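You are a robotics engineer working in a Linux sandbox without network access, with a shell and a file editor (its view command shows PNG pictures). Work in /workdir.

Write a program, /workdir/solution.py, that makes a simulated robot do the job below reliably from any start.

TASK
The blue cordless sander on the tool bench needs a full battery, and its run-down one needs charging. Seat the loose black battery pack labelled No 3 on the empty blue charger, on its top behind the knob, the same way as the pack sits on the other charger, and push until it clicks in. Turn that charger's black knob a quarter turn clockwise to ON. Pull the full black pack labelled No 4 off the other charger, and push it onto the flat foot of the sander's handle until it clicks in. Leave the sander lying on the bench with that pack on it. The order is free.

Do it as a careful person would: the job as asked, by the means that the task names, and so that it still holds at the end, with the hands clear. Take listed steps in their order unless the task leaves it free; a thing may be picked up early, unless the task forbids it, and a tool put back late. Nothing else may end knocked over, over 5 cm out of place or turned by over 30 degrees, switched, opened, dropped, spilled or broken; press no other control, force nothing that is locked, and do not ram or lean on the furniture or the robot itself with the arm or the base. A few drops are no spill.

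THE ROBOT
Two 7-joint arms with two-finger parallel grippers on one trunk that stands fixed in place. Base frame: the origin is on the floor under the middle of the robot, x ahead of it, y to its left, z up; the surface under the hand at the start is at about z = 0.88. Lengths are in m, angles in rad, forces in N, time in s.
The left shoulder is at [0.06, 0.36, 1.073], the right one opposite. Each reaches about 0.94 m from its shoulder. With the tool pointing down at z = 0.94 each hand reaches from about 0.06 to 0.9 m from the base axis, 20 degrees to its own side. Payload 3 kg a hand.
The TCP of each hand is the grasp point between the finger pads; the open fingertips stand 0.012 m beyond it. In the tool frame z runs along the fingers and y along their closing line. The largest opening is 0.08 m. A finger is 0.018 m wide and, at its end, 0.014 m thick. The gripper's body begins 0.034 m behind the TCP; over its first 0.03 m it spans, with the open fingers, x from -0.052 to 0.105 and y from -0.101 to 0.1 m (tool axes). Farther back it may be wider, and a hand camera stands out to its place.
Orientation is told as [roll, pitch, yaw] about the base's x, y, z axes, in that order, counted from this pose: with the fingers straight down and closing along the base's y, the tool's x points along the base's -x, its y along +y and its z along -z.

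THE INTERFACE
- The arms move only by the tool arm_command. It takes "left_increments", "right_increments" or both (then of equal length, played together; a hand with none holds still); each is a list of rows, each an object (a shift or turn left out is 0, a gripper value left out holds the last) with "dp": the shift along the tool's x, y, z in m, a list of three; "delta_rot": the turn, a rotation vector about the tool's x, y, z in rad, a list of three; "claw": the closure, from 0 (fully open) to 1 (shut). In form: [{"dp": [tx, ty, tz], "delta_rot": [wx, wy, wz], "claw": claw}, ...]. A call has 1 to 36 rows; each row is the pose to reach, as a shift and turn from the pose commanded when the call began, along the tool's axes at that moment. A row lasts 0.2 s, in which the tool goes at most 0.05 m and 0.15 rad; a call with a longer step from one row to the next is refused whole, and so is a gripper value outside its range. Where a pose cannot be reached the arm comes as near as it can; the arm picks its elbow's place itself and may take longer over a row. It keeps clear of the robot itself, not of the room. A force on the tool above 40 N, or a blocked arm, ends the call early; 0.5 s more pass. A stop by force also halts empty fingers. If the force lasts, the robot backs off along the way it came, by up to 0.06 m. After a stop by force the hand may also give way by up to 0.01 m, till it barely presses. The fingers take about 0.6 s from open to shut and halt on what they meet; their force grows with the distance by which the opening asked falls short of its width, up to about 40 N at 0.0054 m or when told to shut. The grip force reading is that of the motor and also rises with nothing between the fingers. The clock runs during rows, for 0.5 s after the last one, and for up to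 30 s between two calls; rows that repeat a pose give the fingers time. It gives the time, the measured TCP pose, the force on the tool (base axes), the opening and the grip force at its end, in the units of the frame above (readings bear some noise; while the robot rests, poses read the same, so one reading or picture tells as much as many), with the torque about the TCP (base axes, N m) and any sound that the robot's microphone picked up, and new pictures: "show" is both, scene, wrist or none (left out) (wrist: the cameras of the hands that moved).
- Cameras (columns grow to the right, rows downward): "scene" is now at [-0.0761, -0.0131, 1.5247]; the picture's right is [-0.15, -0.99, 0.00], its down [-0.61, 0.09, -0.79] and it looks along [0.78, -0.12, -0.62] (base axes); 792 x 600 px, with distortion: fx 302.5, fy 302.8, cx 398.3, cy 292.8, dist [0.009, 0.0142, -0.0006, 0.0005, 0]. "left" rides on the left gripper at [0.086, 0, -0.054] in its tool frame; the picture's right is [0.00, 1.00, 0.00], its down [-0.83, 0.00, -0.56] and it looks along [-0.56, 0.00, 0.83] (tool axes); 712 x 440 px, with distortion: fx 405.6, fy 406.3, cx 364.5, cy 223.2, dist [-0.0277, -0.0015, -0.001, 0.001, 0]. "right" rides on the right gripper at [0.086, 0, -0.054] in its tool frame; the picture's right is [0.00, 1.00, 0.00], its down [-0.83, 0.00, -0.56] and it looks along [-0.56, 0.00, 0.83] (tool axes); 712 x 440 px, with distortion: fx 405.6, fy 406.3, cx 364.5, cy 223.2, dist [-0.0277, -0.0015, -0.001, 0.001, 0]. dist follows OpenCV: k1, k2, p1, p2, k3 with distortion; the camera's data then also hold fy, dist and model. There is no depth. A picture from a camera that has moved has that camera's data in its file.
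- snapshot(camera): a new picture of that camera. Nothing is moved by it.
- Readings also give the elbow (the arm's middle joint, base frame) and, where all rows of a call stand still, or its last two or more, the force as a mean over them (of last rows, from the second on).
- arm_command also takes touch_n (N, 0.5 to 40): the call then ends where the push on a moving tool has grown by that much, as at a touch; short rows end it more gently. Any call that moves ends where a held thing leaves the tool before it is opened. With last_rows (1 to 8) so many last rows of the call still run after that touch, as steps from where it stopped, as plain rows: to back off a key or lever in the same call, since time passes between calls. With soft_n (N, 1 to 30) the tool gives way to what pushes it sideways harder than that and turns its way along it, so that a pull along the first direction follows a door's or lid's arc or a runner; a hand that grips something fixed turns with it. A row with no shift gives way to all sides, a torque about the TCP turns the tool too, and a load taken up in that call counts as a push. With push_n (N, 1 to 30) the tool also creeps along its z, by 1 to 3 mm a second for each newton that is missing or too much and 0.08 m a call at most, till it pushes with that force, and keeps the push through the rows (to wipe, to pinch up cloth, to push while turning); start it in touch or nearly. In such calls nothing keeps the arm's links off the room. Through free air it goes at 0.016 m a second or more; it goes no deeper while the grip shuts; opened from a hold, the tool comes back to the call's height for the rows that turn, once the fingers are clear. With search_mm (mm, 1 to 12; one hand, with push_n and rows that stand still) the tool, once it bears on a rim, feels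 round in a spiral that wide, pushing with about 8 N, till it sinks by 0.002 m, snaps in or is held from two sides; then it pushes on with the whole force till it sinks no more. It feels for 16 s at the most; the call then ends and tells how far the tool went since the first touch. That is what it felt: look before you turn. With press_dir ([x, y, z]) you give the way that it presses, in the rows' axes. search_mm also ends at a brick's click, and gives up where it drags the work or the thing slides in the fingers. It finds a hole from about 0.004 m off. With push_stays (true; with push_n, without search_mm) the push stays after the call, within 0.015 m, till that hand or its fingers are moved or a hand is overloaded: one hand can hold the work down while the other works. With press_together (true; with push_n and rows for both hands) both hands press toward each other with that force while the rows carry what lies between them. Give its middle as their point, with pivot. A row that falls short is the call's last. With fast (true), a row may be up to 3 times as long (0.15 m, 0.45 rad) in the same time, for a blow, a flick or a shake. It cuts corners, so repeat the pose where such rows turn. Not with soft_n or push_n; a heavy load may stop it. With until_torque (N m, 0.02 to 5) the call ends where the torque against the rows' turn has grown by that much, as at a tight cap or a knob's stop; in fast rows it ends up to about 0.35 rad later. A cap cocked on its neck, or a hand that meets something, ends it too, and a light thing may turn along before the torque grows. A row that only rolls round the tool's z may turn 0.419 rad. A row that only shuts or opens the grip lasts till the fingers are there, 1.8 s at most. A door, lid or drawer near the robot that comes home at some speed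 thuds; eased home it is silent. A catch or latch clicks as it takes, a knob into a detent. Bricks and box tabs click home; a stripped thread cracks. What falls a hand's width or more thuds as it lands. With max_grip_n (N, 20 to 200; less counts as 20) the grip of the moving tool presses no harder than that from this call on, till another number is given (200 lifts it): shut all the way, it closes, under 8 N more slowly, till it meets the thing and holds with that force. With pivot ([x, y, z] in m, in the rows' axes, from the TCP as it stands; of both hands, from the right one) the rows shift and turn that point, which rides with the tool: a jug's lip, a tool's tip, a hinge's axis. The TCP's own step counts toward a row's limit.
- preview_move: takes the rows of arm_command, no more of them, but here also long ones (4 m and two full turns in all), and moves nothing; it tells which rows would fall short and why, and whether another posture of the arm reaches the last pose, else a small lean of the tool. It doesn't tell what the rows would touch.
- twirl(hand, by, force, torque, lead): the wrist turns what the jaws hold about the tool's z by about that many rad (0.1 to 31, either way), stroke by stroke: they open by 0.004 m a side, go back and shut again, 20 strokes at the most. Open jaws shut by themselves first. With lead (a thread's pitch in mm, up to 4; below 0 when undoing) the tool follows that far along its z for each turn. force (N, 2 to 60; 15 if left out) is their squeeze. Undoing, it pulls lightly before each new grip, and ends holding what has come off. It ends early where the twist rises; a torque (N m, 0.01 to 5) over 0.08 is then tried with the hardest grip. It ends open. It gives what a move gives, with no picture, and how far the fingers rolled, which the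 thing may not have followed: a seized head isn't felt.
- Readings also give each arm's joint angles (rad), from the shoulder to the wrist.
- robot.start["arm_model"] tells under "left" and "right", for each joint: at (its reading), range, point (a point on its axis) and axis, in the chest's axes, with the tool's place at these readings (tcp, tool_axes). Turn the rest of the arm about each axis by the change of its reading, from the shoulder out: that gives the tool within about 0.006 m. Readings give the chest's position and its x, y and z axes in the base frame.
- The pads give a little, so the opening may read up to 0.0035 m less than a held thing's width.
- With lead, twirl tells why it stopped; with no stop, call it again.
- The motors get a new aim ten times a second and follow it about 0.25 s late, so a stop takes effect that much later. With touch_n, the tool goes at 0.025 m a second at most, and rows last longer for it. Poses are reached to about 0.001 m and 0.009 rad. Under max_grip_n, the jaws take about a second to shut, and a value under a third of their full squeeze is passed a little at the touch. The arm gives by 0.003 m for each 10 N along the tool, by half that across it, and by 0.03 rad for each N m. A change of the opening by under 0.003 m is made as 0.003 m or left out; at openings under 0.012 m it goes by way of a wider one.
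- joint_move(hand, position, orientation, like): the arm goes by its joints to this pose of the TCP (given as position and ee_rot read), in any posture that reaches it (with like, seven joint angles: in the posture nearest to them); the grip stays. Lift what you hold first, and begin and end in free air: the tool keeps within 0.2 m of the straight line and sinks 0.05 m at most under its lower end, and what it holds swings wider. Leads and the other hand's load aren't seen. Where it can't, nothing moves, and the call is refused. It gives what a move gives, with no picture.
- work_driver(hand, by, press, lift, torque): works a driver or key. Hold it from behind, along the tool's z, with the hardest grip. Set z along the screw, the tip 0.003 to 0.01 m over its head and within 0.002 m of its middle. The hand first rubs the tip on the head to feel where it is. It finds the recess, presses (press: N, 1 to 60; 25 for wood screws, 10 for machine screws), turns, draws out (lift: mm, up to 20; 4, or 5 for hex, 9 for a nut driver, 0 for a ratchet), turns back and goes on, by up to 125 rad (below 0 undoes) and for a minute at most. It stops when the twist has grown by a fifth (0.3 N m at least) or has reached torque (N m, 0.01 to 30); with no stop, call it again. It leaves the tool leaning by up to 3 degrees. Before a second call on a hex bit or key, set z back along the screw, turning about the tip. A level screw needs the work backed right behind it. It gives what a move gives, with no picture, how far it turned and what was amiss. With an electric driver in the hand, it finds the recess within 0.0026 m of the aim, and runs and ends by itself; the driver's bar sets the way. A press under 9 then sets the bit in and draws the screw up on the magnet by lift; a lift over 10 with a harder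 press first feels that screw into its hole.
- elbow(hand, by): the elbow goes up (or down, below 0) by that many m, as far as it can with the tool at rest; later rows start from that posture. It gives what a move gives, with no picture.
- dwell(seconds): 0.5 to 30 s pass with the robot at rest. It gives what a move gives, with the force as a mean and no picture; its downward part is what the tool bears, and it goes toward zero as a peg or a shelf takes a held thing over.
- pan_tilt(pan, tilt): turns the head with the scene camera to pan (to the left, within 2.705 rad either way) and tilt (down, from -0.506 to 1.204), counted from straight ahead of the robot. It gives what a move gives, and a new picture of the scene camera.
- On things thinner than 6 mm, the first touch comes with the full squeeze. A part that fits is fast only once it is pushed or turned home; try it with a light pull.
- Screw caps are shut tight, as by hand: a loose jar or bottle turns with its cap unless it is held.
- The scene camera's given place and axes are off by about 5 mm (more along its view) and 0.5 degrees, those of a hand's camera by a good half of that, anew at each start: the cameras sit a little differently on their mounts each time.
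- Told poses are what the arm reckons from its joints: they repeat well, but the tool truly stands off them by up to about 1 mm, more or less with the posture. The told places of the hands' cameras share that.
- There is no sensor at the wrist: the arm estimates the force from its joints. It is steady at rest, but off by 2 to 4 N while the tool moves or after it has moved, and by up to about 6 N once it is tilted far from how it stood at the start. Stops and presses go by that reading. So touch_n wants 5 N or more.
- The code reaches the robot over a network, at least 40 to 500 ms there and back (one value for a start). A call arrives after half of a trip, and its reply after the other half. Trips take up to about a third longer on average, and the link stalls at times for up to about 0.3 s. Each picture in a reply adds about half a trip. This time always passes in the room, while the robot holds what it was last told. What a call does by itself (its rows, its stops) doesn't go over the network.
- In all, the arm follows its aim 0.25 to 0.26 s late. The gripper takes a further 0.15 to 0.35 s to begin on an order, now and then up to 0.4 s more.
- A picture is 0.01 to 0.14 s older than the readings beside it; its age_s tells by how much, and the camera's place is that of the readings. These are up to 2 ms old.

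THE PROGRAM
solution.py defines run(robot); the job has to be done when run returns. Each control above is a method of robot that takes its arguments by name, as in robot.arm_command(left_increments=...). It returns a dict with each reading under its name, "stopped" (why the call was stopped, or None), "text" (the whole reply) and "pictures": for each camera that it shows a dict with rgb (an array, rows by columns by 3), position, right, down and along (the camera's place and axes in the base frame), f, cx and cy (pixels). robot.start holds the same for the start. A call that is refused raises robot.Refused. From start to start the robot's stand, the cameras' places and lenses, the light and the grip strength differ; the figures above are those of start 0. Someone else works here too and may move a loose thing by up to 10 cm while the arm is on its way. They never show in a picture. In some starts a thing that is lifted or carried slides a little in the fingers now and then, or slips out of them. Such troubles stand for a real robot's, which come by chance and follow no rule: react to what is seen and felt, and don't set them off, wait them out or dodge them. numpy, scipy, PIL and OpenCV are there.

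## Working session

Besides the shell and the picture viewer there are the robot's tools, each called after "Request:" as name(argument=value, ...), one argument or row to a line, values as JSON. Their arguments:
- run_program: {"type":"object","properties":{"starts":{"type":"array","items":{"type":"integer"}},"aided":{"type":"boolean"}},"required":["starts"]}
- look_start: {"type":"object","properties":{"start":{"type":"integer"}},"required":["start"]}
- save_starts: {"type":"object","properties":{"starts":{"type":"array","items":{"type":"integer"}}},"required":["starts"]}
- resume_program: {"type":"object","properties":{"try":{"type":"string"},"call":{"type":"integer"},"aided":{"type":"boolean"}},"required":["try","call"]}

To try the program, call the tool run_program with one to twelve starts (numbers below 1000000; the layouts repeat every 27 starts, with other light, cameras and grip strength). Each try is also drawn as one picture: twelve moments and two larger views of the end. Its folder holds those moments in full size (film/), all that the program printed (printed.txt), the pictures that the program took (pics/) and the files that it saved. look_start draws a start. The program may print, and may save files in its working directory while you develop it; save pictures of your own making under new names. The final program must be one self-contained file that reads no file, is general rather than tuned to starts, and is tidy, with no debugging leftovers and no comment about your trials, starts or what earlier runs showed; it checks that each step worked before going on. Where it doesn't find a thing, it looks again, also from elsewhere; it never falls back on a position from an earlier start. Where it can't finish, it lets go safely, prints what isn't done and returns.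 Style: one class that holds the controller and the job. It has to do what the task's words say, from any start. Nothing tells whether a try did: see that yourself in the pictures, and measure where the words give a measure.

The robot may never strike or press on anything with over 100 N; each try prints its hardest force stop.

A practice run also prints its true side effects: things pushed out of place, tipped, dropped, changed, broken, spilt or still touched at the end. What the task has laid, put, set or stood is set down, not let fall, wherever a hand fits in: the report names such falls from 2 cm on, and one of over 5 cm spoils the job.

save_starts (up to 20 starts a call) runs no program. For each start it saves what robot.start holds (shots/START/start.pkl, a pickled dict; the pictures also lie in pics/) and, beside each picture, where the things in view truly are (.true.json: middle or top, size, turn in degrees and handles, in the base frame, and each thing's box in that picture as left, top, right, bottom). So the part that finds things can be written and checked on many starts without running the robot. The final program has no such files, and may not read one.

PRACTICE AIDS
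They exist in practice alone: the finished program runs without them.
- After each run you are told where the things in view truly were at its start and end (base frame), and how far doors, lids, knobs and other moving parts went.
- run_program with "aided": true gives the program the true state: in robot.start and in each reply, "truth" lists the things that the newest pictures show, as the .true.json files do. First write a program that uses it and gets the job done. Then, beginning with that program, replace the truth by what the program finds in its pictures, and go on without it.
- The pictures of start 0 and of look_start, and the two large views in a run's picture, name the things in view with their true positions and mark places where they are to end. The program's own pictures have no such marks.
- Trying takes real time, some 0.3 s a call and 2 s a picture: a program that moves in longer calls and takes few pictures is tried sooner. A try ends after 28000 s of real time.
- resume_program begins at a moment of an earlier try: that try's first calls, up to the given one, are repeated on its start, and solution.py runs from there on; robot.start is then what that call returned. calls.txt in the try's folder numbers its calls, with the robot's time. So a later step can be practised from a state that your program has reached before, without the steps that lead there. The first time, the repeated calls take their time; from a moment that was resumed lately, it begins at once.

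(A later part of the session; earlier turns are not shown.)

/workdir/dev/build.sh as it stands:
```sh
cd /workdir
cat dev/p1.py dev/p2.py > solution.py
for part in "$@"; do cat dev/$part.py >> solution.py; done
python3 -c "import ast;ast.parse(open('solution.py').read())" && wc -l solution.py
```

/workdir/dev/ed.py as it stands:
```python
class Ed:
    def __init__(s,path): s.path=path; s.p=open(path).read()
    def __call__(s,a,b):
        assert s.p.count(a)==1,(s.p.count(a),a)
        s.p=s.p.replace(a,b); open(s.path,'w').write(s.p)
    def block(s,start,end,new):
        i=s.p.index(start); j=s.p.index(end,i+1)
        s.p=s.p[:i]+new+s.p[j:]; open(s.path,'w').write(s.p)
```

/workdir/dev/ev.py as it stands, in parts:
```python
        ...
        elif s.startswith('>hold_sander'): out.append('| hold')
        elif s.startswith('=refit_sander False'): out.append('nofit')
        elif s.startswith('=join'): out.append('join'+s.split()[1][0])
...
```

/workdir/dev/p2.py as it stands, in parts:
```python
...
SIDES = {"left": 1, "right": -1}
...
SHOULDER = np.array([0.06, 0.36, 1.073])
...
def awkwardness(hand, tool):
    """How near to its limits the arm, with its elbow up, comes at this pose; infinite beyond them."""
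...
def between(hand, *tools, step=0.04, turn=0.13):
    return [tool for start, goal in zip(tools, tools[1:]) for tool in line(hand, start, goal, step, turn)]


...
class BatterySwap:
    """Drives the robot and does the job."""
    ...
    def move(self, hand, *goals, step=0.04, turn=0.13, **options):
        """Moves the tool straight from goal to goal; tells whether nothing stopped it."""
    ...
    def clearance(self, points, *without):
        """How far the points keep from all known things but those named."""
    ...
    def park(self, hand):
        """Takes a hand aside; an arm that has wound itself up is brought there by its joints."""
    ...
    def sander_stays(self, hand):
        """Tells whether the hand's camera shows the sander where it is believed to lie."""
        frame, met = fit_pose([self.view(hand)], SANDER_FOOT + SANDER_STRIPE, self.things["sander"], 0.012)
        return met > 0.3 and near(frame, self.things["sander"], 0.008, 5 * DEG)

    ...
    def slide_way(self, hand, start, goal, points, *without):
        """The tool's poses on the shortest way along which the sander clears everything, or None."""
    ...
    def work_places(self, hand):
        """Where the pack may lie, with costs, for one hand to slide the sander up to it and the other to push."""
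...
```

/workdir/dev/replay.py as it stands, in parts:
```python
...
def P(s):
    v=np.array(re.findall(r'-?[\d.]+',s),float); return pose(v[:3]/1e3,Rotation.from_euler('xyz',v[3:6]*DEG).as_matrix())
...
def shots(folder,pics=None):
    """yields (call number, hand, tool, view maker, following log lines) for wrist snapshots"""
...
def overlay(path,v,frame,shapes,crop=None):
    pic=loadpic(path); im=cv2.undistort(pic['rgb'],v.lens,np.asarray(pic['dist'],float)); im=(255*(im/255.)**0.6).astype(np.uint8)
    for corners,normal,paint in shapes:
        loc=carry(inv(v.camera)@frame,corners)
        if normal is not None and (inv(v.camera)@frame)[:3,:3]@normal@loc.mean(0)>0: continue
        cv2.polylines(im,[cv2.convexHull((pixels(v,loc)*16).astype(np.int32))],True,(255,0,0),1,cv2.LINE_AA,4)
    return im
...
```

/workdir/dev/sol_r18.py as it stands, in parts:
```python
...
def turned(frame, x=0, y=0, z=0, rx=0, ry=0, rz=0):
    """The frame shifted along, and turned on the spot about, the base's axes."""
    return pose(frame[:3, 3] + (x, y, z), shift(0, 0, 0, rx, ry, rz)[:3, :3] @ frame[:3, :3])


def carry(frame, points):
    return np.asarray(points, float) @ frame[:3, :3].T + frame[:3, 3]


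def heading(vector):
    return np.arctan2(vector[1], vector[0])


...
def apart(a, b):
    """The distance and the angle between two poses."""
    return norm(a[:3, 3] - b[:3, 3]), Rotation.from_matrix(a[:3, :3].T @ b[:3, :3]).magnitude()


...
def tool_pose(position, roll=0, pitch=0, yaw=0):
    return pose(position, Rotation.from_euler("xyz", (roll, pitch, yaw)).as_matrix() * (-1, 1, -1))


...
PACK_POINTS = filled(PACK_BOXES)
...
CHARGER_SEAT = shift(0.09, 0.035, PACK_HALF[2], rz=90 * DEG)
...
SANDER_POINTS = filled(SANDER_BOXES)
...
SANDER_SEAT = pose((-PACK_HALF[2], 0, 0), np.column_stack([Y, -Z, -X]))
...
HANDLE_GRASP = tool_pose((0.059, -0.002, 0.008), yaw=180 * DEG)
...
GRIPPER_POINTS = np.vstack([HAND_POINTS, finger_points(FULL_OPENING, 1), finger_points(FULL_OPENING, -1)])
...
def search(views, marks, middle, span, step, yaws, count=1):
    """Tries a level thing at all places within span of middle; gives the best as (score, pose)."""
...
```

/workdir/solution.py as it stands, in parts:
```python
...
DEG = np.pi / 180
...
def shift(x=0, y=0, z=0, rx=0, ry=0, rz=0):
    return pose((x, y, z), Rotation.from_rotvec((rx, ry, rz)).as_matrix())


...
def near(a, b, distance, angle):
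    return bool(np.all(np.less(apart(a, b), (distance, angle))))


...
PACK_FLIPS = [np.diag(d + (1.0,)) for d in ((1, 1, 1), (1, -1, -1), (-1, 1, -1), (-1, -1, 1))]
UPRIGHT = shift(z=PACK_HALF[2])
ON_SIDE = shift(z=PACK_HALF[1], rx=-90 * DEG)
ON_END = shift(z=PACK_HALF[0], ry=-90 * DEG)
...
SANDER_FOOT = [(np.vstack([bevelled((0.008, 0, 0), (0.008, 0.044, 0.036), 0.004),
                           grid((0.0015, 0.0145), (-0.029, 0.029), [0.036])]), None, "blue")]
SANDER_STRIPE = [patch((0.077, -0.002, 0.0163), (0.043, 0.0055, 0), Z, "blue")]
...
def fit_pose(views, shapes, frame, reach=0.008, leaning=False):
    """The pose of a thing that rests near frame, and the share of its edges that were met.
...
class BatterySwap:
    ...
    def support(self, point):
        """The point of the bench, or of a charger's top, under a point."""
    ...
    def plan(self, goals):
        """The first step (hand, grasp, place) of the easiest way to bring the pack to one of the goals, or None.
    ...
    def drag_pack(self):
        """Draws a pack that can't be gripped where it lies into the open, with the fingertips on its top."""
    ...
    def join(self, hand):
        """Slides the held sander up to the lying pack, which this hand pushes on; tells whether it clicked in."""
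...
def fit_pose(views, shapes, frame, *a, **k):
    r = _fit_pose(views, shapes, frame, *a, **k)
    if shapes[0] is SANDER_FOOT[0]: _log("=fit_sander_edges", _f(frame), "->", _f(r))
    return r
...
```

```bash
cd /workdir; cat > dev/keep.sh <<'E'
# usage: keep.sh 021  -> copies logs+pics to data/r21 and prints events
cd /workdir; r=$1; for d in runs/${r}_start*; do s=${d##*start}; mkdir -p data/r${r#0}/s$s; cp $d/log.txt $d/pics/* data/r${r#0}/s$s/; done; python3 dev/ev.py $r ${2:-500}
E
sed -i "s/        elif s.startswith('=refit_sander False'): out.append('nofit')/        elif s.startswith('=refit_sander False'): out.append('nofit')\n        elif s.startswith('=sander_stays False'): out.append('moved')/" dev/ev.py
sh dev/keep.sh 021; for s in 17 19 13 23; do echo == $s; awk '/>hold_sander/{p=1} />join/{p=0} p' runs/021_start$s/log.txt | grep "sander\|Tc(\|STOP" | cut -c1-170; done
```

```text
start13 r2 P | knob | k46 k-44 l20 r5 l29 | hold P joinT
start17 r2 P | knob | k48 k-44 l20 SLID(0.28) find(379 -105 910 y-59 t0) r5 l29 | hold P joinT
start19 r2 GONE find r2 P | knob | k46 k-44 l20 r5 l29 GONE find(380 -132 916 y76 t90) l26 | hold moved P joinT
start23 r2 P | knob | k44 k-44 l20 GONE find(632 283 959 y-91 t0) l20 GONE find(636 284 959 y-90 t0) l19 r29 GONE find(368 -84 916 y-61 t90) l44 | hold P joinT
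== 17
  >hold_sander right
   =fit_sander_edges <415.4 -391.6 915.6|0.0 0.0 0.2> -> (<415.7 -389.8 915.2|0.0 0.0 -0.5>,0.674)
   =refit_sander True <415.7 -389.8 915.6|0.0 0.0 -0.5> 
   =fit_sander_edges <415.7 -389.8 915.6|0.0 0.0 -0.5> -> (<415.5 -390.0 915.2|0.0 0.0 -0.6>,0.673)
   =sander_stays True  
   =fit_sander_edges <415.7 -389.8 915.6|0.0 0.0 -0.5> -> (<416.2 -390.9 916.5|0.0 0.0 0.1>,0.597)
   =sander_stays True  
== 19
  >hold_sander right
   =fit_sander_edges <415.5 -391.5 915.8|0.0 0.0 0.3> -> (<416.2 -390.4 916.5|0.0 0.0 -0.3>,0.639)
   =refit_sander True <416.2 -390.4 915.8|0.0 0.0 -0.3> 
   #183 snap {'camera': 'right'} Tc(464 -362 916 y0 t90)
   =fit_sander_edges <416.2 -390.4 915.8|0.0 0.0 -0.3> -> (<412.8 -395.1 916.2|0.0 0.0 -2.7>,0.111)
   =sander_stays False  
   >find_sander 
    =fit_sander_edges <462.2 -360.4 915.8|0.0 0.0 0.0> -> (<464.8 -361.6 915.7|0.0 0.0 -0.0>,0.542)
    =refit_sander True <464.8 -361.6 915.8|0.0 0.0 -0.0> 
   =fit_sander_edges <464.8 -361.6 915.8|0.0 0.0 -0.0> -> (<464.8 -361.8 916.6|0.0 0.0 -0.4>,0.617)
   =refit_sander True <464.8 -361.8 915.8|0.0 0.0 -0.4> 
   =fit_sander_edges <464.8 -361.8 915.8|0.0 0.0 -0.4> -> (<464.8 -361.8 916.1|0.0 0.0 -0.5>,0.669)
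   =sander_stays True  
   =fit_sander_edges <464.8 -361.8 915.8|0.0 0.0 -0.4> -> (<465.8 -362.9 917.6|0.0 0.0 0.0>,0.652)
   =sander_stays True  
== 13
  >hold_sander right
   =fit_sander_edges <416.8 -340.9 915.5|0.0 0.0 0.1> -> (<417.3 -339.7 915.6|0.0 0.0 -0.3>,0.581)
   =refit_sander True <417.3 -339.7 915.5|0.0 0.0 -0.3> 
   =fit_sander_edges <417.3 -339.7 915.5|0.0 0.0 -0.3> -> (<416.5 -339.8 915.1|0.0 0.0 -0.4>,0.601)
   =sander_stays True  
   =fit_sander_edges <417.3 -339.7 915.5|0.0 0.0 -0.3> -> (<419.4 -340.5 917.8|0.0 0.0 -0.0>,0.672)
   =sander_stays True  
== 23
  >hold_sander right
   =fit_sander_edges <414.9 -390.7 915.7|0.0 0.0 0.2> -> (<415.3 -390.3 916.4|0.0 0.0 -0.4>,0.611)
   =refit_sander True <415.3 -390.3 915.7|0.0 0.0 -0.4> 
   =fit_sander_edges <415.3 -390.3 915.7|0.0 0.0 -0.4> -> (<415.3 -390.6 916.2|0.0 0.0 -0.5>,0.655)
   =sander_stays True  
   =fit_sander_edges <415.3 -390.3 915.7|0.0 0.0 -0.4> -> (<416.4 -391.6 917.2|0.0 0.0 0.1>,0.687)
   =sander_stays True  
```

```bash
cd /workdir && cp solution.py dev/sol_r21.py && sh dev/build.sh && cat > dev/t18.py <<'E'
import sys; sys.path.insert(0,'dev')
from replay import *
from PIL import Image
rng=np.random.default_rng(0); ims=[]
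for s in (17,19,13,23):
  for n,f,tool,make,lines in shots('data/r21/s%d'%s):
    if 'sander_stays True' in lines[2]:
        v=make(); fr=P(re.findall(r'<.*?>',lines[1])[0])
        res=[]
        for dx in (-.1,-.08,-.06,-.045,-.03,-.02,.02,.03,.045,.06,.08,.1):
            pr=fr@shift(dx,rng.normal()*0.002,rz=rng.normal()*0.02)
            g,met=fit_pose([v],SANDER_FOOT+SANDER_STRIPE,pr,0.012)
            res.append('%.2f%s'%(met,'*' if near(g,pr,0.008,5*DEG) else ' '))
        print(s,n,int(tool[2,3]*1e3),' '.join(res))
        if s in (17,13): ims.append(overlay(f,v,fr,SANDER_FOOT+SANDER_STRIPE))
Image.fromarray(np.vstack([np.hstack(ims[:2]),np.hstack(ims[2:4])])).save('/tmp/a.png')
E
python3 dev/t18.py
```

```text
1270 solution.py
17 146 983 0.33  0.18  0.18* 0.26  0.30  0.67  0.67  0.67  0.09  0.08* 0.02  0.04*
17 148 923 0.00* 0.00* 0.00* 0.17* 0.31* 0.40* 0.52* 0.33  0.30* 0.16* 0.09  0.04 
19 195 984 0.29  0.17  0.17  0.28  0.67  0.67  0.67  0.67  0.11  0.09* 0.02  0.02 
19 197 923 0.00* 0.00* 0.00* 0.14  0.29* 0.33* 0.49* 0.36* 0.32* 0.16* 0.10* 0.04 
13 146 984 0.28  0.10  0.16* 0.31  0.31  0.60  0.60  0.60  0.10  0.07* 0.08  0.05 
13 148 922 0.00* 0.00* 0.00* 0.23* 0.30* 0.35* 0.53* 0.41* 0.27* 0.11  0.16  0.03*
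23 170 983 0.24  0.12  0.17  0.30  0.30  0.65  0.65  0.65  0.10  0.09* 0.01  0.01*
23 172 923 0.00* 0.00* 0.00* 0.30* 0.31* 0.39  0.38  0.35  0.35* 0.15* 0.09* 0.05 
```

View /tmp/a.png

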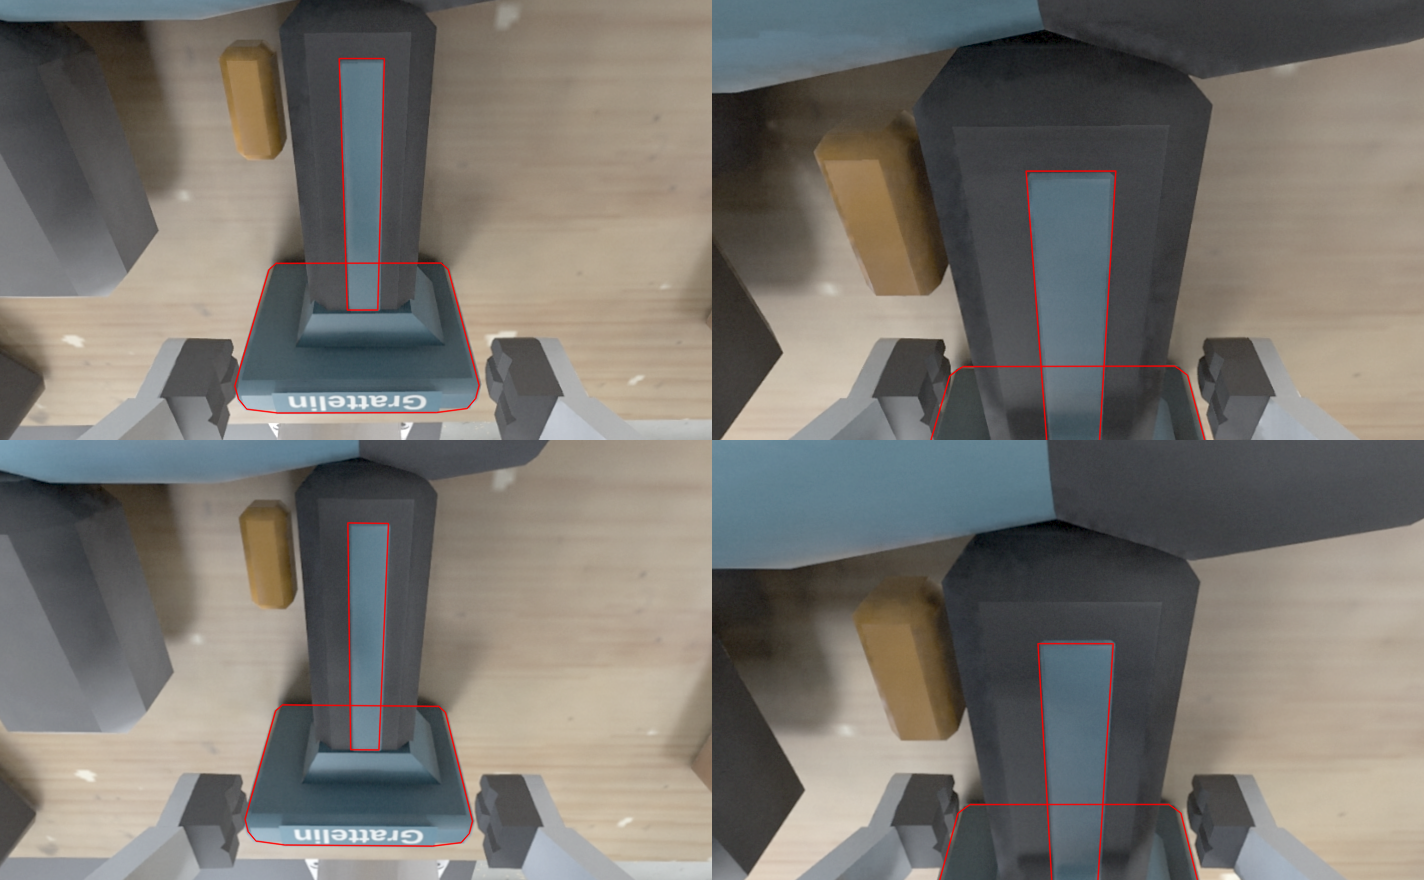

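```bash
cd /workdir && sed -i 's/return met > 0.3 and near(frame, self.things\["sander"\], 0.008, 5 \* DEG)/return met > 0.4 and near(frame, self.things["sander"], 0.008, 5 * DEG)/' dev/p2.py && cat > dev/margins.py <<'E'
import re,glob,sys,numpy as np
from collections import defaultdict
D=defaultdict(list)
for f in sum((glob.glob('/workdir/data/r%s/s*/log.txt'%r) for r in sys.argv[1:]),[]):
    L=[l.strip() for l in open(f)]; ctx=[]; tag=f.split('/data/')[1][:-8]
    last=''
    for i,l in enumerate(L):
        if l.startswith('>'): last=l.split()[0][1:]
        if l.startswith('=search ('):
            sc=[float(x) for x in re.findall(r'\(([\d.]+),<',l)]
            kind=last+('/scene' if 'scene' in L[i-1] else '')
            D['search '+kind].append((min(sc),tag))
        if l.startswith('=knob_angle'): D['knob contrast'].append((float(l.split(',')[1].split(')')[0]),tag))
        if l.startswith('=fit_held_pack') and 'well_held True' in L[i+1]: D['held met'].append((float(l.split('(')[1].split(',')[0]),tag))
        if l.startswith('=fit_pack') and 'accept_pack True' in L[i+1] and 'identify' not in L[i-1]: D['fit_pack '+last].append((float(l.split('(')[1].split(',')[0]),tag))
        if l.startswith('=fit_sander_edges') and 'True' in L[i+1]: D['sander '+last+' '+L[i+1].split()[0]].append((float(l.split(',')[-1][:-1]),tag))
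        if l.startswith('=calibrate'): D['cast'].append((float(l.split('>')[-1].split()[0]),tag))
        if 'heard: snap' in l:
            F=eval(re.search(r'F(\[.*?\])',L[i-1] if 'F[' in L[i-1] else l)[1]); D['snap '+('charger' if abs(F[2])>abs(F[1]) else 'sander')].append((-np.linalg.norm(F),tag))
for k,v in sorted(D.items()):
    v.sort(); print('%-34s n=%3d med %.2f max %.2f low:'%(k,len(v),v[len(v)//2][0],v[-1][0]),' '.join('%.2f(%s)'%x for x in v[:4]))
E
python3 dev/margins.py 18 21; python3 dev/margins.py 16 | grep "search\|knob\|cast\|snap"
```

```text
cast                               n= 32 med 0.04 max 0.09 low: -0.05(r18/s18) -0.03(r21/s19) -0.03(r18/s19) -0.03(r18/s4)
fit_pack find_pack                 n= 44 med 0.89 max 1.00 low: 0.81(r18/s18) 0.82(r21/s13) 0.83(r18/s1) 0.83(r18/s4)
fit_pack line_up                   n= 33 med 0.97 max 1.00 low: 0.61(r18/s18) 0.61(r18/s20) 0.74(r18/s22) 0.78(r21/s13)
fit_pack pick_up                   n= 77 med 0.99 max 1.00 low: 0.61(r18/s22) 0.75(r18/s15) 0.78(r18/s21) 0.79(r18/s1)
held met                           n=177 med 0.98 max 1.00 low: 0.54(r18/s1) 0.76(r18/s18) 0.77(r18/s13) 0.79(r21/s13)
knob contrast                      n= 32 med 1.26 max 1.34 low: 1.14(r21/s23) 1.17(r18/s20) 1.17(r18/s16) 1.19(r18/s21)
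sander find_sander =refit_sander   n= 14 med 0.56 max 0.62 low: 0.43(r21/s13) 0.43(r21/s19) 0.44(r21/s17) 0.46(r21/s23)
sander find_sander =sander_stays   n=  2 med 0.67 max 0.67 low: 0.65(r21/s19) 0.67(r21/s19)
sander hold_sander =refit_sander   n=  4 med 0.64 max 0.67 low: 0.58(r21/s13) 0.61(r21/s23) 0.64(r21/s19) 0.67(r21/s17)
sander hold_sander =sander_stays   n=  6 med 0.67 max 0.69 low: 0.60(r21/s17) 0.60(r21/s13) 0.66(r21/s23) 0.67(r21/s13)
sander line_up =refit_sander       n=  9 med 0.71 max 0.80 low: 0.61(r21/s13) 0.66(r21/s13) 0.67(r21/s17) 0.68(r21/s23)
search calibrate                   n= 32 med 0.87 max 0.93 low: 0.76(r18/s4) 0.81(r18/s17) 0.81(r21/s17) 0.81(r18/s1)
search find_chargers/scene         n= 16 med 0.84 max 0.88 low: 0.80(r18/s17) 0.80(r21/s17) 0.80(r18/s16) 0.83(r18/s1)
search find_sander                 n= 52 med 0.92 max 0.95 low: 0.78(r18/s13) 0.82(r21/s19) 0.84(r18/s19) 0.85(r18/s1)
search find_sander/scene           n= 16 med 0.90 max 0.94 low: 0.88(r21/s19) 0.88(r18/s19) 0.89(r18/s22) 0.89(r18/s16)
snap charger                       n= 16 med -15.10 max -11.14 low: -22.36(r18/s15) -21.31(r21/s23) -18.89(r18/s18) -18.28(r18/s1)
snap sander                        n= 16 med -20.97 max -17.01 low: -31.70(r18/s21) -24.51(r21/s23) -24.38(r18/s19) -23.33(r18/s20)
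cast                               n= 24 med 0.05 max 0.20 low: -0.08(r16/s12) -0.03(r16/s11) -0.03(r16/s4) -0.03(r16/s8)
knob contrast                      n= 24 med 1.26 max 1.36 low: 1.04(r16/s8) 1.09(r16/s8) 1.16(r16/s11) 1.16(r16/s6)
search calibrate                   n= 24 med 0.87 max 0.93 low: 0.76(r16/s4) 0.77(r16/s5) 0.78(r16/s7) 0.78(r16/s14)
search find_chargers/scene         n= 12 med 0.86 max 0.94 low: 0.80(r16/s10) 0.83(r16/s7) 0.84(r16/s13) 0.84(r16/s5)
search find_sander                 n= 68 med 0.91 max 0.95 low: 0.83(r16/s8) 0.85(r16/s8) 0.86(r16/s10) 0.86(r16/s8)
search find_sander/scene           n= 12 med 0.90 max 0.94 low: 0.88(r16/s12) 0.89(r16/s13) 0.89(r16/s6) 0.90(r16/s8)
snap charger                       n= 12 med -19.20 max -14.13 low: -22.46(r16/s11) -21.00(r16/s15) -20.33(r16/s8) -20.12(r16/s9)
snap sander                        n= 11 med -22.58 max -16.48 low: -28.18(r16/s14) -26.87(r16/s12) -24.26(r16/s13) -23.28(r16/s10)
```

```bash
cd /workdir && cat > dev/snaps.py <<'E'
import re,glob,sys,numpy as np
for f in sum((sorted(glob.glob('/workdir/data/r%s/s*/log.txt'%r)) for r in sys.argv[1:]),[]):
    L=[l.strip() for l in open(f)]; out=[]
    for i,l in enumerate(L):
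        if 'heard: snap' in l:
            out.append('['+' '.join('%.0f'%np.linalg.norm(eval(re.search(r'F(\[.*?\])',x)[1])) for x in L[i-4:i+1] if 'F[' in x)+']')
    print(f.split('/data/')[1][:-8],*out)
E
python3 dev/snaps.py 18 21; n=$(grep -n ">line_up" data/r18/s21/log.txt | cut -d: -f1); sed -n "$n,$((n+42))p" data/r18/s21/log.txt | cut -c1-150
```

```text
r18/s1 [5 10 14 18 20] [6 11 17 23 24]
r18/s13 [2 5 9 13 19] [4 7 12 17 21]
r18/s15 [6 12 16 22 27] [10 14 16 21 26]
r18/s16 [5 4 7 11 11] [8 15 18 21 27]
r18/s17 [1 7 10 14 17] [3 12 15 20 21]
r18/s18 [5 10 14 19 23] [9 11 15 20 22]
r18/s19 [2 7 12 18 20] [9 13 20 24 23]
r18/s20 [2 5 9 14 17] [9 15 19 23 27]
r18/s21 [5 4 9 13 15] [24 27 30 32 32]
r18/s22 [2 7 12 17 23] [8 11 17 21 25]
r18/s4 [2 5 9 14 19] [7 12 19 21 25]
r18/s9 [5 9 13 18 22] [6 11 15 19 21]
r21/s13 [3 7 11 14 22] [7 12 15 20 24]
r21/s17 [1 6 11 15 23] [7 11 15 19 23]
r21/s19 [2 6 10 15 20] [4 9 13 19 22]
r21/s23 [8 13 18 21 27] [9 16 19 25 27]
   >line_up left,0
    #162 arm_  l n20 t315 p[364.7,-127.6,1059.4] r[0.0,-4.8,-60.1] F[-2.2,0.8,-0.2] o79.9 q[38,3,20,118,-1,54,-1]
    #163 arm_  l n2 t317 p[363.8,-128.5,1059.4] r[0.0,-4.8,-60.0] F[-2.2,1.5,-0.2] o79.9 q[38,3,20,118,-1,54,-1]
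    #164 snap {'camera': 'left'} Tc(406.7 -205 916 y-60 t90)
    =fit_pack (0.962,<375.3 -150.5 914.9|-90.0 0.0 30.0>)  
    =accept_pack True <375.3 -150.5 916.1|-90.0 0.0 30.0> 
    =refit_sander True <406.9 -204.1 916.1|-0.2 0.2 -60.5> 
    #165 arm_  r n7 t319 p[422.3,-234.0,923.0] r[-0.1,0.2,120.1] F[-2.4,-0.9,-1.9] o40.0 q[78,-25,-63,156,-36,41,-75]
    #166 arm_  l n5 t321 p[363.1,-127.6,1060.5] r[0.0,-4.8,-60.0] F[-1.7,1.9,0.1] o79.9 q[38,3,20,118,-1,54,-1]
    #167 snap {'camera': 'left'} Tc(395.7 -184 916 y-60 t90)
    =fit_pack (0.978,<375.3 -150.7 915.3|-90.0 0.0 30.0>)  
    =accept_pack True <375.3 -150.7 916.1|-90.0 0.0 30.0> 
    =refit_sander True <395.5 -184.7 916.1|0.0 0.0 -60.1> 
   =line_up True  
   >push_on left
    #168 arm_  l n1 t322 p[363.1,-127.7,1060.4] r[0.0,-4.8,-60.0] F[-1.7,2.0,0.1] o40.0 q[38,3,20,118,-1,54,-1]
    #169 arm_  l n7 t324 p[348.0,-104.4,973.7] r[0.1,-15.1,-60.1] F[-1.5,0.0,1.5] o40.0 q[38,2,20,137,-1,26,-2]
    #170 arm_ {'touch_n': 8} l n10 t327 p[348.9,-104.7,924.0] r[0.1,-15.1,-60.1] F[-2.0,-1.8,-0.5] o40.0 q[39,9,19,138,-6,19,2]
    >press left,[0.5007, -0.8656, -0.0],0.060
     #171 arm_  l n2 t328 p[349.9,-106.6,924.1] r[0.1,-15.1,-60.1] F[-1.5,0.7,-0.4] o40.0 q[39,9,19,138,-6,19,3]
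     #172 arm_  l n2 t329 p[351.6,-109.4,924.3] r[0.1,-15.1,-60.1] F[-2.4,1.3,0.2] o40.0 q[39,9,19,137,-7,19,3]
     #173 arm_  l n2 t330 p[352.7,-112.3,924.1] r[0.1,-15.1,-60.1] F[-1.9,0.1,-0.4] o40.0 q[39,10,19,136,-7,19,3]
     #174 arm_  l n2 t331 p[354.7,-114.7,924.4] r[0.1,-15.1,-60.1] F[-2.3,2.4,-0.1] o40.0 q[39,10,19,136,-7,20,3]
     #175 arm_  l n2 t332 p[356.0,-117.6,924.0] r[0.1,-15.1,-60.1] F[-1.9,1.2,-0.5] o40.0 q[39,11,18,135,-8,20,3]
     #176 arm_  l n2 t333 p[357.3,-119.5,923.9] r[0.1,-15.0,-60.1] F[-2.2,3.2,-1.5] o40.0 q[39,11,18,135,-8,20,4]
     #177 arm_  l n2 t334 p[358.7,-121.5,923.6] r[0.1,-14.9,-59.9] F[-4.7,6.1,-0.8] o40.0 q[39,11,18,134,-8,20,4]
     #178 arm_  l n2 t335 p[359.6,-122.7,923.5] r[-0.2,-14.9,-59.8] F[-6.4,7.1,-1.0] o40.0 q[39,12,18,134,-8,21,4]
     #179 arm_  l n2 t336 p[359.9,-124.4,922.5] r[-0.2,-14.6,-59.8] F[-7.7,11.6,-0.9] o40.0 q[39,12,18,133,-8,21,4]
     #180 arm_  l n2 t337 p[361.4,-125.4,921.4] r[-0.2,-14.4,-59.8] F[-10.2,16.4,0.0] o40.0 q[39,12,18,133,-8,21,4]
     #181 arm_  l n2 t338 p[361.7,-126.7,921.6] r[-0.2,-14.2,-59.9] F[-13.0,20.3,-0.5] o40.0 q[39,13,18,132,-8,22,4]
     #182 arm_  l n2 t339 p[361.9,-127.8,921.0] r[-0.2,-14.1,-59.9] F[-14.4,23.2,0.3] o40.0 q[39,13,18,132,-8,22,4]
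     #183 arm_  l n2 t340 p[362.7,-128.6,920.8] r[-0.2,-13.9,-59.9] F[-15.0,25.6,0.4] o40.0 q[39,13,18,132,-8,22,4]
     #184 arm_  l n2 t340 p[363.2,-129.0,919.8] r[-0.2,-13.9,-59.9] F[-16.6,27.0,0.8] o40.0 q[39,13,18,132,-8,22,4]
     #185 arm_  l n2 t342 p[363.4,-130.5,920.4] r[-0.2,-13.8,-59.9] F[-17.2,26.8,0.4] o40.0 q[40,13,18,131,-8,22,4] !heard: snap
     #186 arm_  l n2 t342 p[361.2,-127.0,922.3] r[-0.2,-14.6,-60.0] F[-8.3,11.0,-0.8] o40.0 q[39,12,18,133,-8,21,4]
    =press True  
    #187 arm_  l n5 t344 p[349.8,-106.4,985.9] r[0.0,-15.5,-59.5] F[-0.5,-0.4,-2.0] o40.0 q[37,1,21,136,0,27,-1]
    #188 arm_  l n1 t345 p[349.9,-106.5,985.8] r[0.0,-15.5,-59.5] F[-0.7,-0.2,-2.2] o79.9 q[37,1,21,136,0,27,-1]
   =push_on True  
  =join True  
  >return_sander True
   #189 arm_  l n20 t350 p[381.0,520.8,1279.4] r[-0.2,-0.1,-0.1] F[-1.9,0.1,-1.5] o79.9 q[6,-37,-21,120,-12,95,-13]
   #190 arm_  l n2 t351 p[381.2,520.3,1279.3] r[0.0,-0.2,-0.1] F[-1.0,-0.1,-1.5] o79.9 q[6,-37,-21,120,-13,95,-13]
```

```bash
cd /workdir && sh dev/build.sh && cat > dev/t19.py <<'E'
import sys; sys.path.insert(0,'dev')
from replay import *
import time
from multiprocessing import Pool
def make(dy):
    job=BatterySwap(SimpleNamespace(start={})); job.pack="pack No 4"
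    job.things.update({"empty charger":shift(.54,-.065+dy,.93),"full charger":shift(.54,.195+dy,.93),"sander":shift(.416,-.44+dy,.916)})
    job.things["pack No 3"]=job.things["empty charger"]@CHARGER_SEAT
    job.things["pack No 4"]=job.things["full charger"]@CHARGER_SEAT
    job.hand_for={"full charger":"left","empty charger":"right"}
    return job
def one(k):
    rng=np.random.default_rng(k); dy=(0,.05,.1)[k%3]; job=make(dy)
    places=sorted(job.work_places("right"),key=lambda p:p[0])
    pack=places[rng.integers(4)][1]; job.things[job.pack]=pack
    a=rng.uniform(0,2*np.pi); d=rng.uniform(.05,.1); yaw=rng.uniform(-20,20)*DEG
    mid=job.things["sander"]@shift(.112,.05)
    s=turned(mid,d*np.cos(a),d*np.sin(a),rz=yaw)@shift(-.112,-.05)
    gap=job.clearance(carry(s,SANDER_POINTS),"bench","sander")
    if gap<0.0: return None
    job.things["sander"]=s; t=time.time()
    goal=pack@inv(SANDER_SEAT)
    aw=awkwardness("right",s@HANDLE_GRASP); hand=job.clearance(carry(s@HANDLE_GRASP,GRIPPER_POINTS),"sander","bench")
    there=job.slide_way("right",s,goal@shift(x=.03),SANDER_POINTS)
    back=job.slide_way("right",goal@shift(x=.005),s,np.vstack([SANDER_POINTS,carry(SANDER_SEAT,PACK_POINTS)]),job.pack)
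    return dy,round(d*np.cos(a),3),round(d*np.sin(a),3),round(yaw/DEG),F(pack),'gap %.3f aw %.1f hand %.3f'%(gap,aw,hand),there is not None,back is not None,round(time.time()-t,1)
if __name__=='__main__':
    R=[r for r in Pool(4).map(one,range(300)) if r]
    bad=[r for r in R if not(r[-2] and r[-3])]
    print(len(R),len(bad),'max time',max(r[-1] for r in R))
    for r in bad[:40]: print(*r)
E
nproc; time python3 dev/t19.py
```

```text
1270 solution.py
2
299 30 max time 9.1
0.05 0.054 -0.018 18 <375.0 -149.0 916.0|-90.0 0.0 30.0> gap 0.149 aw inf hand 0.184 True False 7.7
0 -0.087 -0.016 12 <375.0 -159.0 916.0|-90.0 0.0 30.0> gap 0.113 aw inf hand 0.138 False False 5.9
0 -0.062 -0.043 8 <375.0 -199.0 916.0|-90.0 0.0 30.0> gap 0.114 aw inf hand 0.133 True False 4.8
0.1 0.039 -0.067 19 <360.0 -95.0 916.0|-90.0 0.0 0.0> gap 0.129 aw inf hand 0.190 True False 9.1
0.1 -0.013 -0.065 17 <360.0 -95.0 916.0|-90.0 0.0 0.0> gap 0.116 aw inf hand 0.187 True False 8.2
0 0.052 0.009 20 <375.0 -199.0 916.0|-90.0 0.0 30.0> gap 0.124 aw inf hand 0.163 False False 7.2
0 -0.092 -0.016 9 <375.0 -199.0 916.0|-90.0 0.0 30.0> gap 0.077 aw inf hand 0.097 True False 5.1
0.05 -0.011 -0.065 19 <390.0 -145.0 916.0|-90.0 0.0 0.0> gap 0.110 aw inf hand 0.188 False False 8.0
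0 0.065 -0.039 13 <382.2 -156.0 916.0|-90.0 0.0 15.0> gap 0.181 aw inf hand 0.236 True False 7.0
0.05 0.037 -0.048 19 <390.0 -145.0 916.0|-90.0 0.0 0.0> gap 0.110 aw inf hand 0.171 False False 8.8
0 0.071 -0.051 15 <382.2 -156.0 916.0|-90.0 0.0 15.0> gap 0.191 aw inf hand 0.253 False False 6.9
0 -0.069 -0.03 19 <375.0 -159.0 916.0|-90.0 0.0 30.0> gap 0.132 aw inf hand 0.170 False False 4.7
0.05 -0.061 -0.047 13 <390.0 -145.0 916.0|-90.0 0.0 0.0> gap 0.091 aw inf hand 0.167 True False 7.3
0.1 0.07 -0.068 18 <382.2 -96.0 916.0|-90.0 0.0 15.0> gap 0.169 aw inf hand 0.231 True False 8.4
0.05 0.022 -0.096 10 <382.2 -106.0 916.0|-90.0 0.0 15.0> gap 0.226 aw inf hand 0.274 True False 8.0
0 0.05 -0.019 19 <382.2 -196.0 916.0|-90.0 0.0 15.0> gap 0.118 aw inf hand 0.178 False False 8.8
0 0.029 -0.082 15 <375.0 -159.0 916.0|-90.0 0.0 30.0> gap 0.222 aw inf hand 0.258 False False 5.5
0 0.017 -0.076 18 <382.2 -156.0 916.0|-90.0 0.0 15.0> gap 0.201 aw inf hand 0.263 False False 7.1
0 -0.053 -0.015 14 <382.2 -156.0 916.0|-90.0 0.0 15.0> gap 0.128 aw inf hand 0.184 False False 6.8
0 -0.078 -0.041 18 <382.2 -156.0 916.0|-90.0 0.0 15.0> gap 0.142 aw inf hand 0.205 False False 7.3
0 -0.062 -0.07 9 <375.0 -199.0 916.0|-90.0 0.0 30.0> gap 0.138 aw inf hand 0.158 False False 6.2
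0 -0.029 -0.065 5 <382.2 -196.0 916.0|-90.0 0.0 15.0> gap 0.144 aw inf hand 0.183 True False 7.3
0 -0.025 -0.082 15 <382.2 -196.0 916.0|-90.0 0.0 15.0> gap 0.162 aw inf hand 0.219 False False 5.9
0.05 -0.029 -0.093 13 <382.2 -106.0 916.0|-90.0 0.0 15.0> gap 0.210 aw inf hand 0.264 False False 5.5
0 0.066 -0.063 17 <375.0 -159.0 916.0|-90.0 0.0 30.0> gap 0.201 aw inf hand 0.263 False False 5.8
0.05 -0.08 -0.051 12 <390.0 -145.0 916.0|-90.0 0.0 0.0> gap 0.091 aw inf hand 0.170 True False 6.9
0 0.031 -0.077 15 <375.0 -199.0 916.0|-90.0 0.0 30.0> gap 0.190 aw inf hand 0.220 False False 3.9
0.05 -0.012 -0.088 11 <375.0 -149.0 916.0|-90.0 0.0 30.0> gap 0.179 aw inf hand 0.201 True False 3.1
0.05 -0.022 -0.084 14 <382.2 -106.0 916.0|-90.0 0.0 15.0> gap 0.203 aw inf hand 0.258 False False 5.4
0.05 -0.052 -0.051 17 <375.0 -149.0 916.0|-90.0 0.0 30.0> gap 0.125 aw inf hand 0.159 False False 2.5
real	1m34.539s
user	2m41.605s
sys	0m0.288s
```

```bash
cd /workdir && cat > dev/x4.py <<'E'


# ================================================================ DEV: wrist limit probe
def run(robot):
    job = BatterySwap(robot)
    print({k: np.round(np.array([j["range"] for j in v["joints"]]) / DEG).tolist() for k, v in robot.start["arm_model"].items() if isinstance(v, dict) and "joints" in v} or str(robot.start["arm_model"])[:300])
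    job.park("left"); job.park("right")
    for x, y, yaw in ((0.41, -0.52, 189), (0.41, -0.52, 197), (0.47, -0.55, 195), (0.38, -0.47, 200), (0.54, -0.51, 200)):
        job.park("right")
        goal = tool_pose((x, y, 1.0), yaw=yaw * DEG)
        job.move("right", turned(goal, z=0.08), goal)
        print(x, y, yaw, "rel", round(yaw - heading(goal[:3, 3] - SHOULDER * (1, -1, 1)) / DEG), "miss", np.round(np.array(apart(job.tool("right"), goal)) * (1e3, 1 / DEG), 1),
              np.round(np.array(job.state["right_joint angles"]) / DEG), np.round(job.state["right_elbow"], 2), job.state["stopped"])
        job.move("right", turned(goal, z=0.1))
E
sh dev/build.sh x4
```

```text
1284 solution.py
```

Request:
run_program(
  starts=[0],
  aided=true,
)

```text
start 0: the program ran to its end; ended at 85 s after 25 calls; force stops 0; side effects: none; picture: runs/022_start0/film.png
truly, at the start (base frame, m): right battery charger middle [0.75, -0.03, 1.055], turned -90.0 degrees; right battery charger switch middle [0.54, -0.065, 0.945], turned to 0.0 degrees (shut 0.0, open 90.0); left battery charger middle [0.75, 0.23, 1.055], turned -90.0 degrees; cordless sander middle [0.528, -0.39, 0.916], turned -90.0 degrees
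truly, at the end (base frame, m): right battery charger middle [0.75, -0.03, 1.055], turned -90.0 degrees; right battery charger switch middle [0.54, -0.065, 0.945], turned to 0.0 degrees (shut 0.0, open 90.0); left battery charger middle [0.75, 0.23, 1.055], turned -90.0 degrees; cordless sander middle [0.528, -0.39, 0.916], turned -90.0 degrees; cordless sander trigger middle [0.522, -0.411, 0.916], slid to -0.0 (shut 0.0, open 0.006); spanners drawer middle [0.524, -0.5, 0.751], slid to 0.0 (shut 0.0, open 0.337); reveal board middle [0.46, -0.83, 0.891], turned -88.0 degrees; first screw cabinet drawer middle [0.908, -0.448, 1.227], slid to -0.0 (shut 0.0, open 0.12); second screw cabinet drawer middle [0.908, -0.581, 1.227], slid to 0.0 (shut 0.0, open 0.12); battery pack middle [0.42, -0.17, 0.91], turned 0.0 degrees; seventh screw cabinet drawer middle [0.908, -0.448, 1.3], slid to 0.0 (shut 0.0, open 0.12); eighth screw cabinet drawer middle [0.908, -0.581, 1.3], slid to 0.0 (shut 0.0, open 0.12); third screw cabinet drawer middle [0.908, -0.714, 1.227], slid to 0.0 (shut 0.0, open 0.12)
truly, parts that move: right battery charger switch turns from 0 (shut) to 90 (open) degrees: 0 at the start, 0 to 0 on the way, 0 at the end; cordless sander trigger slides from 0 (shut) to 6 (open) mm: -0 at the start, -0 to -0 on the way, -0 at the end; spanners drawer slides from 0 (shut) to 337 (open) mm: 0 at the start, 0 to 0 on the way, 0 at the end; first screw cabinet drawer slides from 0 (shut) to 120 (open) mm: -0 at the start, -0 to -0 on the way, -0 at the end; second screw cabinet drawer slides from 0 (shut) to 120 (open) mm: 0 at the start, 0 to 0 on the way, 0 at the end; seventh screw cabinet drawer slides from 0 (shut) to 120 (open) mm: 0 at the start, 0 to 0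 on the way, 0 at the end; eighth screw cabinet drawer slides from 0 (shut) to 120 (open) mm: 0 at the start, 0 to 0 on the way, 0 at the end; third screw cabinet drawer slides from 0 (shut) to 120 (open) mm: 0 at the start, 0 to 0 on the way, 0 at the end
{'left': {'at': [0.22864, -0.21712, 0.14957, 1.39015, 0.03491, 1.96611, 0.38851], 'range': [[-2.86234, 2.86234], [-1.72788, 1.72788], [-2.86234, 2.86234], [0.10472, 3.03687], [-2.86234, 2.86234], [-0.57596, 3.12414], [-3.64774, 2.07694]], 'point': [[0.06, 0.36, 0.0], [0.06, 0.36, 0.0], [-0.0063, 0.3
0.41 -0.52 189 rel 214 miss [1.  0.2] [  57.  -81.  -69.  147.  -67.   93. -163.] [-0.04 -0.66  1.15] None
0.41 -0.52 197 rel 222 miss [1.2 0.2] [  57.  -82.  -69.  147.  -68.   94. -171.] [-0.04 -0.66  1.15] None
0.47 -0.55 195 rel 220 miss [1.4 0.5] [  64.  -70.  -75.  136.  -66.   87. -173.] [ 0.   -0.66  1.2 ] None
0.38 -0.47 200 rel 219 miss [0.8 0.2] [  54.  -81.  -65.  155.  -64.   92. -169.] [-0.06 -0.65  1.16] None
0.54 -0.51 200 rel 217 miss [0.9 0.4] [  75.  -52.  -82.  128.  -55.   73. -179.] [ 0.08 -0.61  1.28] None
```

```bash
cd /workdir && python3 - <<'E'
import sys; sys.path.insert(0,'dev')
from ed import Ed
e=Ed('dev/p2.py')
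e('''            if all(awkwardness(hand, tool) < np.inf and self.clearance(
                    carry(tool @ inv(HANDLE_GRASP), points), "bench", "sander", *without) > least for tool in way):
''','''            if all(self.clearance(carry(tool @ inv(HANDLE_GRASP), points), "bench", "sander", *without) > least
                   for tool in way):
''')
e('''    """The tool's yaw in the middle of what the wrist can turn."""
    return heading(point - SHOULDER * (1, SIDES[hand], 1)) - SIDES[hand] * 45 * DEG''','''    """The tool's yaw in the middle of what the wrist, helped by the elbow, can turn."""
    return heading(point - SHOULDER * (1, SIDES[hand], 1)) - SIDES[hand] * 55 * DEG''')
t=Ed('dev/t19.py')
t('''    return dy,''','''    def dev(way,a):
        if way is None: return -1,0
        st=between("right",a@HANDLE_GRASP,way[-1],step=0.01,turn=0.04)
        return max(min(norm(w[:3,3]-q[:3,3]) for q in st) for w in way), min(norm(w[:2,3]-(.06,-.36)) for w in way)
    return (dev(there,s),dev(back,goal)),dy,''')
t('''    for r in bad[:40]''','''    D=np.array([r[0] for r in R]); print('offsets',np.percentile(D[:,:,0],(50,75,90,97,100),axis=0).T.round(3),'min radius',D[:,:,1].min(0))
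    for r in bad[:40]''')
E
sh dev/build.sh; time python3 dev/t19.py
```

```text
1270 solution.py
299 0 max time 0.5
offsets [[0.    0.    0.    0.    0.024]
 [0.004 0.004 0.005 0.005 0.005]] min radius [0.30497328 0.30445254]
real	0m43.124s
user	1m11.899s
sys	0m0.259s
```

```bash
cd /workdir && cp solution.py /tmp/solution_sweep.py && cat > dev/t20.py <<'E'
import sys; sys.path.insert(0,'dev')
from replay import *
from t19 import make
import time
from multiprocessing import Pool
def one(k):
    rng=np.random.default_rng(1000+k); dy=(0,.05,.1)[k%3]; job=make(dy)
    job.reaches=lambda *a:True
    for n in ('set_claw','travel','move','find_pack'): setattr(job,n,lambda *a,**k:None)
    job.tool=lambda h:np.eye(4)
    three=k%2
    job.pack="pack No 3" if three else "pack No 4"
    while True:
        p=np.array([rng.uniform(.32,.68),rng.uniform(-.3,.03 if three else .36)+dy,0])
        rest=[UPRIGHT,UPRIGHT,UPRIGHT@PACK_FLIPS[1],ON_SIDE,shift(z=.036,rx=90*DEG),ON_END,shift(z=.055,ry=90*DEG)][rng.integers(7)]
        fr=shift(*job.support(p),rz=rng.uniform(-np.pi,np.pi))@rest
        if job.clearance(carry(turned(fr,z=.001),PACK_POINTS),job.pack)>0: break
    job.things[job.pack]=fr; steps=[]
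    goals=[(0,job.things["empty charger"]@CHARGER_SEAT)] if three else job.work_places("right")
    for _ in range(8):
        if any(near(job.things[job.pack],g,.015,8*DEG) for _,g in goals): return True,k,F(fr),steps
        st=job.plan(goals)
        if st is None:
            try: job.drag_pack(); steps.append('D')
            except RuntimeError: return False,k,job.pack,dy,F(fr),steps
        else: job.things[job.pack]=st[2]; steps.append(st[0][0])
    return False,k,job.pack,dy,F(fr),steps
if __name__=='__main__':
    R=Pool(2).map(one,range(int(sys.argv[1])),1) if len(sys.argv)==2 else [one(int(k)) for k in sys.argv[1:]]
    print(len(R),'ok',sum(r[0] for r in R),'drags',sum('D' in r[-1] for r in R),'steps',np.bincount([len(r[-1]) for r in R]))
    for r in R:
        if not r[0]: print(*r)
E
time timeout 570 python3 dev/t20.py 120
```

```text
real	9m30.012s
user	0m0.699s
sys	0m0.110s
```

```bash
cd /workdir && pkill -f t20.py; (OMP_NUM_THREADS=1 OPENBLAS_NUM_THREADS=1 python3 dev/t20.py 120 > /tmp/t20.out 2>&1 &) ; sleep 5
```

```text
(no output)
```

```bash
cd /workdir && cat > dev/pulls.py <<'E'
import re,glob,sys,numpy as np
for f in sum((sorted(glob.glob('/workdir/data/r%s/s*/log.txt'%r)) for r in sys.argv[1:]),[]):
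    L=[l.strip() for l in open(f)]
    for i,l in enumerate(L):
        if 'heard' in l and 'pop' in l:
            h=[x for x in L[i:i+5] if 'held <' in x]
            print(f.split('/data/')[1][:-8],re.search(r' o[\d.]+',l)[0],h[0].split('held ')[-1].split('|')[0] if h else 'gone', end=' | ')
E
python3 dev/pulls.py 16 18 21; echo; grep -h "gripper_force" runs/021_start13/*.txt | head -2; python3 - <<'E'
import pickle,glob
for s in (0,1,2,3,4,5):
    d=pickle.load(open('/workdir/shots/%d/start.pkl'%s,'rb')); print(s,d['left_position'],d['right_position'],d['left_ee_rot'],d['right_ee_rot'],d['left_opening'])
E
```

```text
r16/s10  o72.2 <-0.5 -0.5 0.7 | r16/s11  o72.0 <-0.3 0.4 1.4 | r16/s12  o72.1 <0.1 0.7 0.5 | r16/s13  o72.0 <-0.5 -0.7 0.3 | r16/s14  o72.0 <-0.7 -0.4 1.2 | r16/s15  o72.0 <-1.4 -0.0 2.0 | r16/s4  o72.1 <-0.5 0.6 0.7 | r16/s5  o72.0 <-0.8 0.3 -0.6 | r16/s6  o71.9 <-0.6 -0.4 2.0 | r16/s7  o71.9 <-0.4 -0.1 0.2 | r16/s8  o72.0 <-0.1 0.6 1.3 | r16/s9  o72.0 <-0.9 0.3 0.7 | r18/s1  o72.0 <-1.0 -0.3 1.1 | r18/s13  o72.0 <-0.3 -0.3 1.2 | r18/s15  o72.0 <-0.7 0.3 1.3 | r18/s16  o71.9 <-1.1 0.3 1.4 | r18/s17  o72.0 <-0.4 0.8 0.3 | r18/s18  o72.0 <0.4 0.8 2.5 | r18/s19  o72.0 <-0.8 0.4 0.6 | r18/s20  o72.0 <-1.0 -0.2 0.5 | r18/s21  o72.0 <-0.1 -0.7 0.7 | r18/s22  o72.0 <-0.4 -0.8 0.8 | r18/s4  o72.1 <-1.2 0.6 0.6 | r18/s9  o72.0 <0.2 -0.1 1.1 | r21/s13  o72.0 <-0.4 -0.4 1.0 | r21/s17  o72.0 <-0.7 0.4 1.6 | r21/s19  o72.0 <-0.3 0.8 0.1 | r21/s23  o72.0 <-0.5 0.9 0.6 | 
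0 [0.4476, 0.1874, 1.4162] [0.3023, -0.1469, 1.4608] [0.0, 0.0, 0.0] [0.002, 0.0, 0.0] 0.0799
1 [0.4184, 0.245, 1.4084] [0.3954, -0.1103, 1.3957] [0.0, 0.0, 0.0] [0.0, 0.002, 0.0] 0.0801
2 [0.3192, 0.1041, 1.465] [0.4563, -0.164, 1.3872] [0.0, 0.0, 0.0] [0.0, 0.0, 0.002] 0.08
3 [0.3747, 0.1676, 1.4311] [0.4862, -0.2397, 1.3782] [0.0, 0.002, 0.0] [0.0, 0.0, 0.0] 0.08
4 [0.406, 0.2658, 1.4314] [0.4712, -0.1155, 1.3775] [0.0, 0.0, 0.0] [0.0, 0.0, 0.0] 0.0801
5 [0.4907, 0.2083, 1.3858] [0.3865, -0.1385, 1.4138] [0.0, 0.0, 0.0] [0.0, 0.002, -0.002] 0.08
```

```bash
cd /workdir && for i in $(seq 57); do pgrep -f t20.py >/dev/null || break; sleep 10; done; cat /tmp/t20.out
```

```text
(no output)
```

```bash
cd /workdir && for i in $(seq 57); do pgrep -f "dev/t20.py 120" >/dev/null || break; sleep 10; done; cat /tmp/t20.out; ps aux | grep t20 | head
```

```text
120 ok 116 drags 15 steps [ 4 29 40 38  7  1  1]
False 53 pack No 3 0.1 <624.3 -99.0 916.0|-90.0 0.0 -130.2> []
False 62 pack No 4 0.1 <555.2 -85.0 916.0|90.0 0.0 -52.1> []
False 68 pack No 4 0.1 <613.1 306.6 960.0|180.0 0.0 5.5> []
False 81 pack No 3 0 <652.4 -230.4 910.0|180.0 0.0 63.3> []
agent     5429  0.0  0.0   4320  2688 ?        S    00:15   0:00 grep t20
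```

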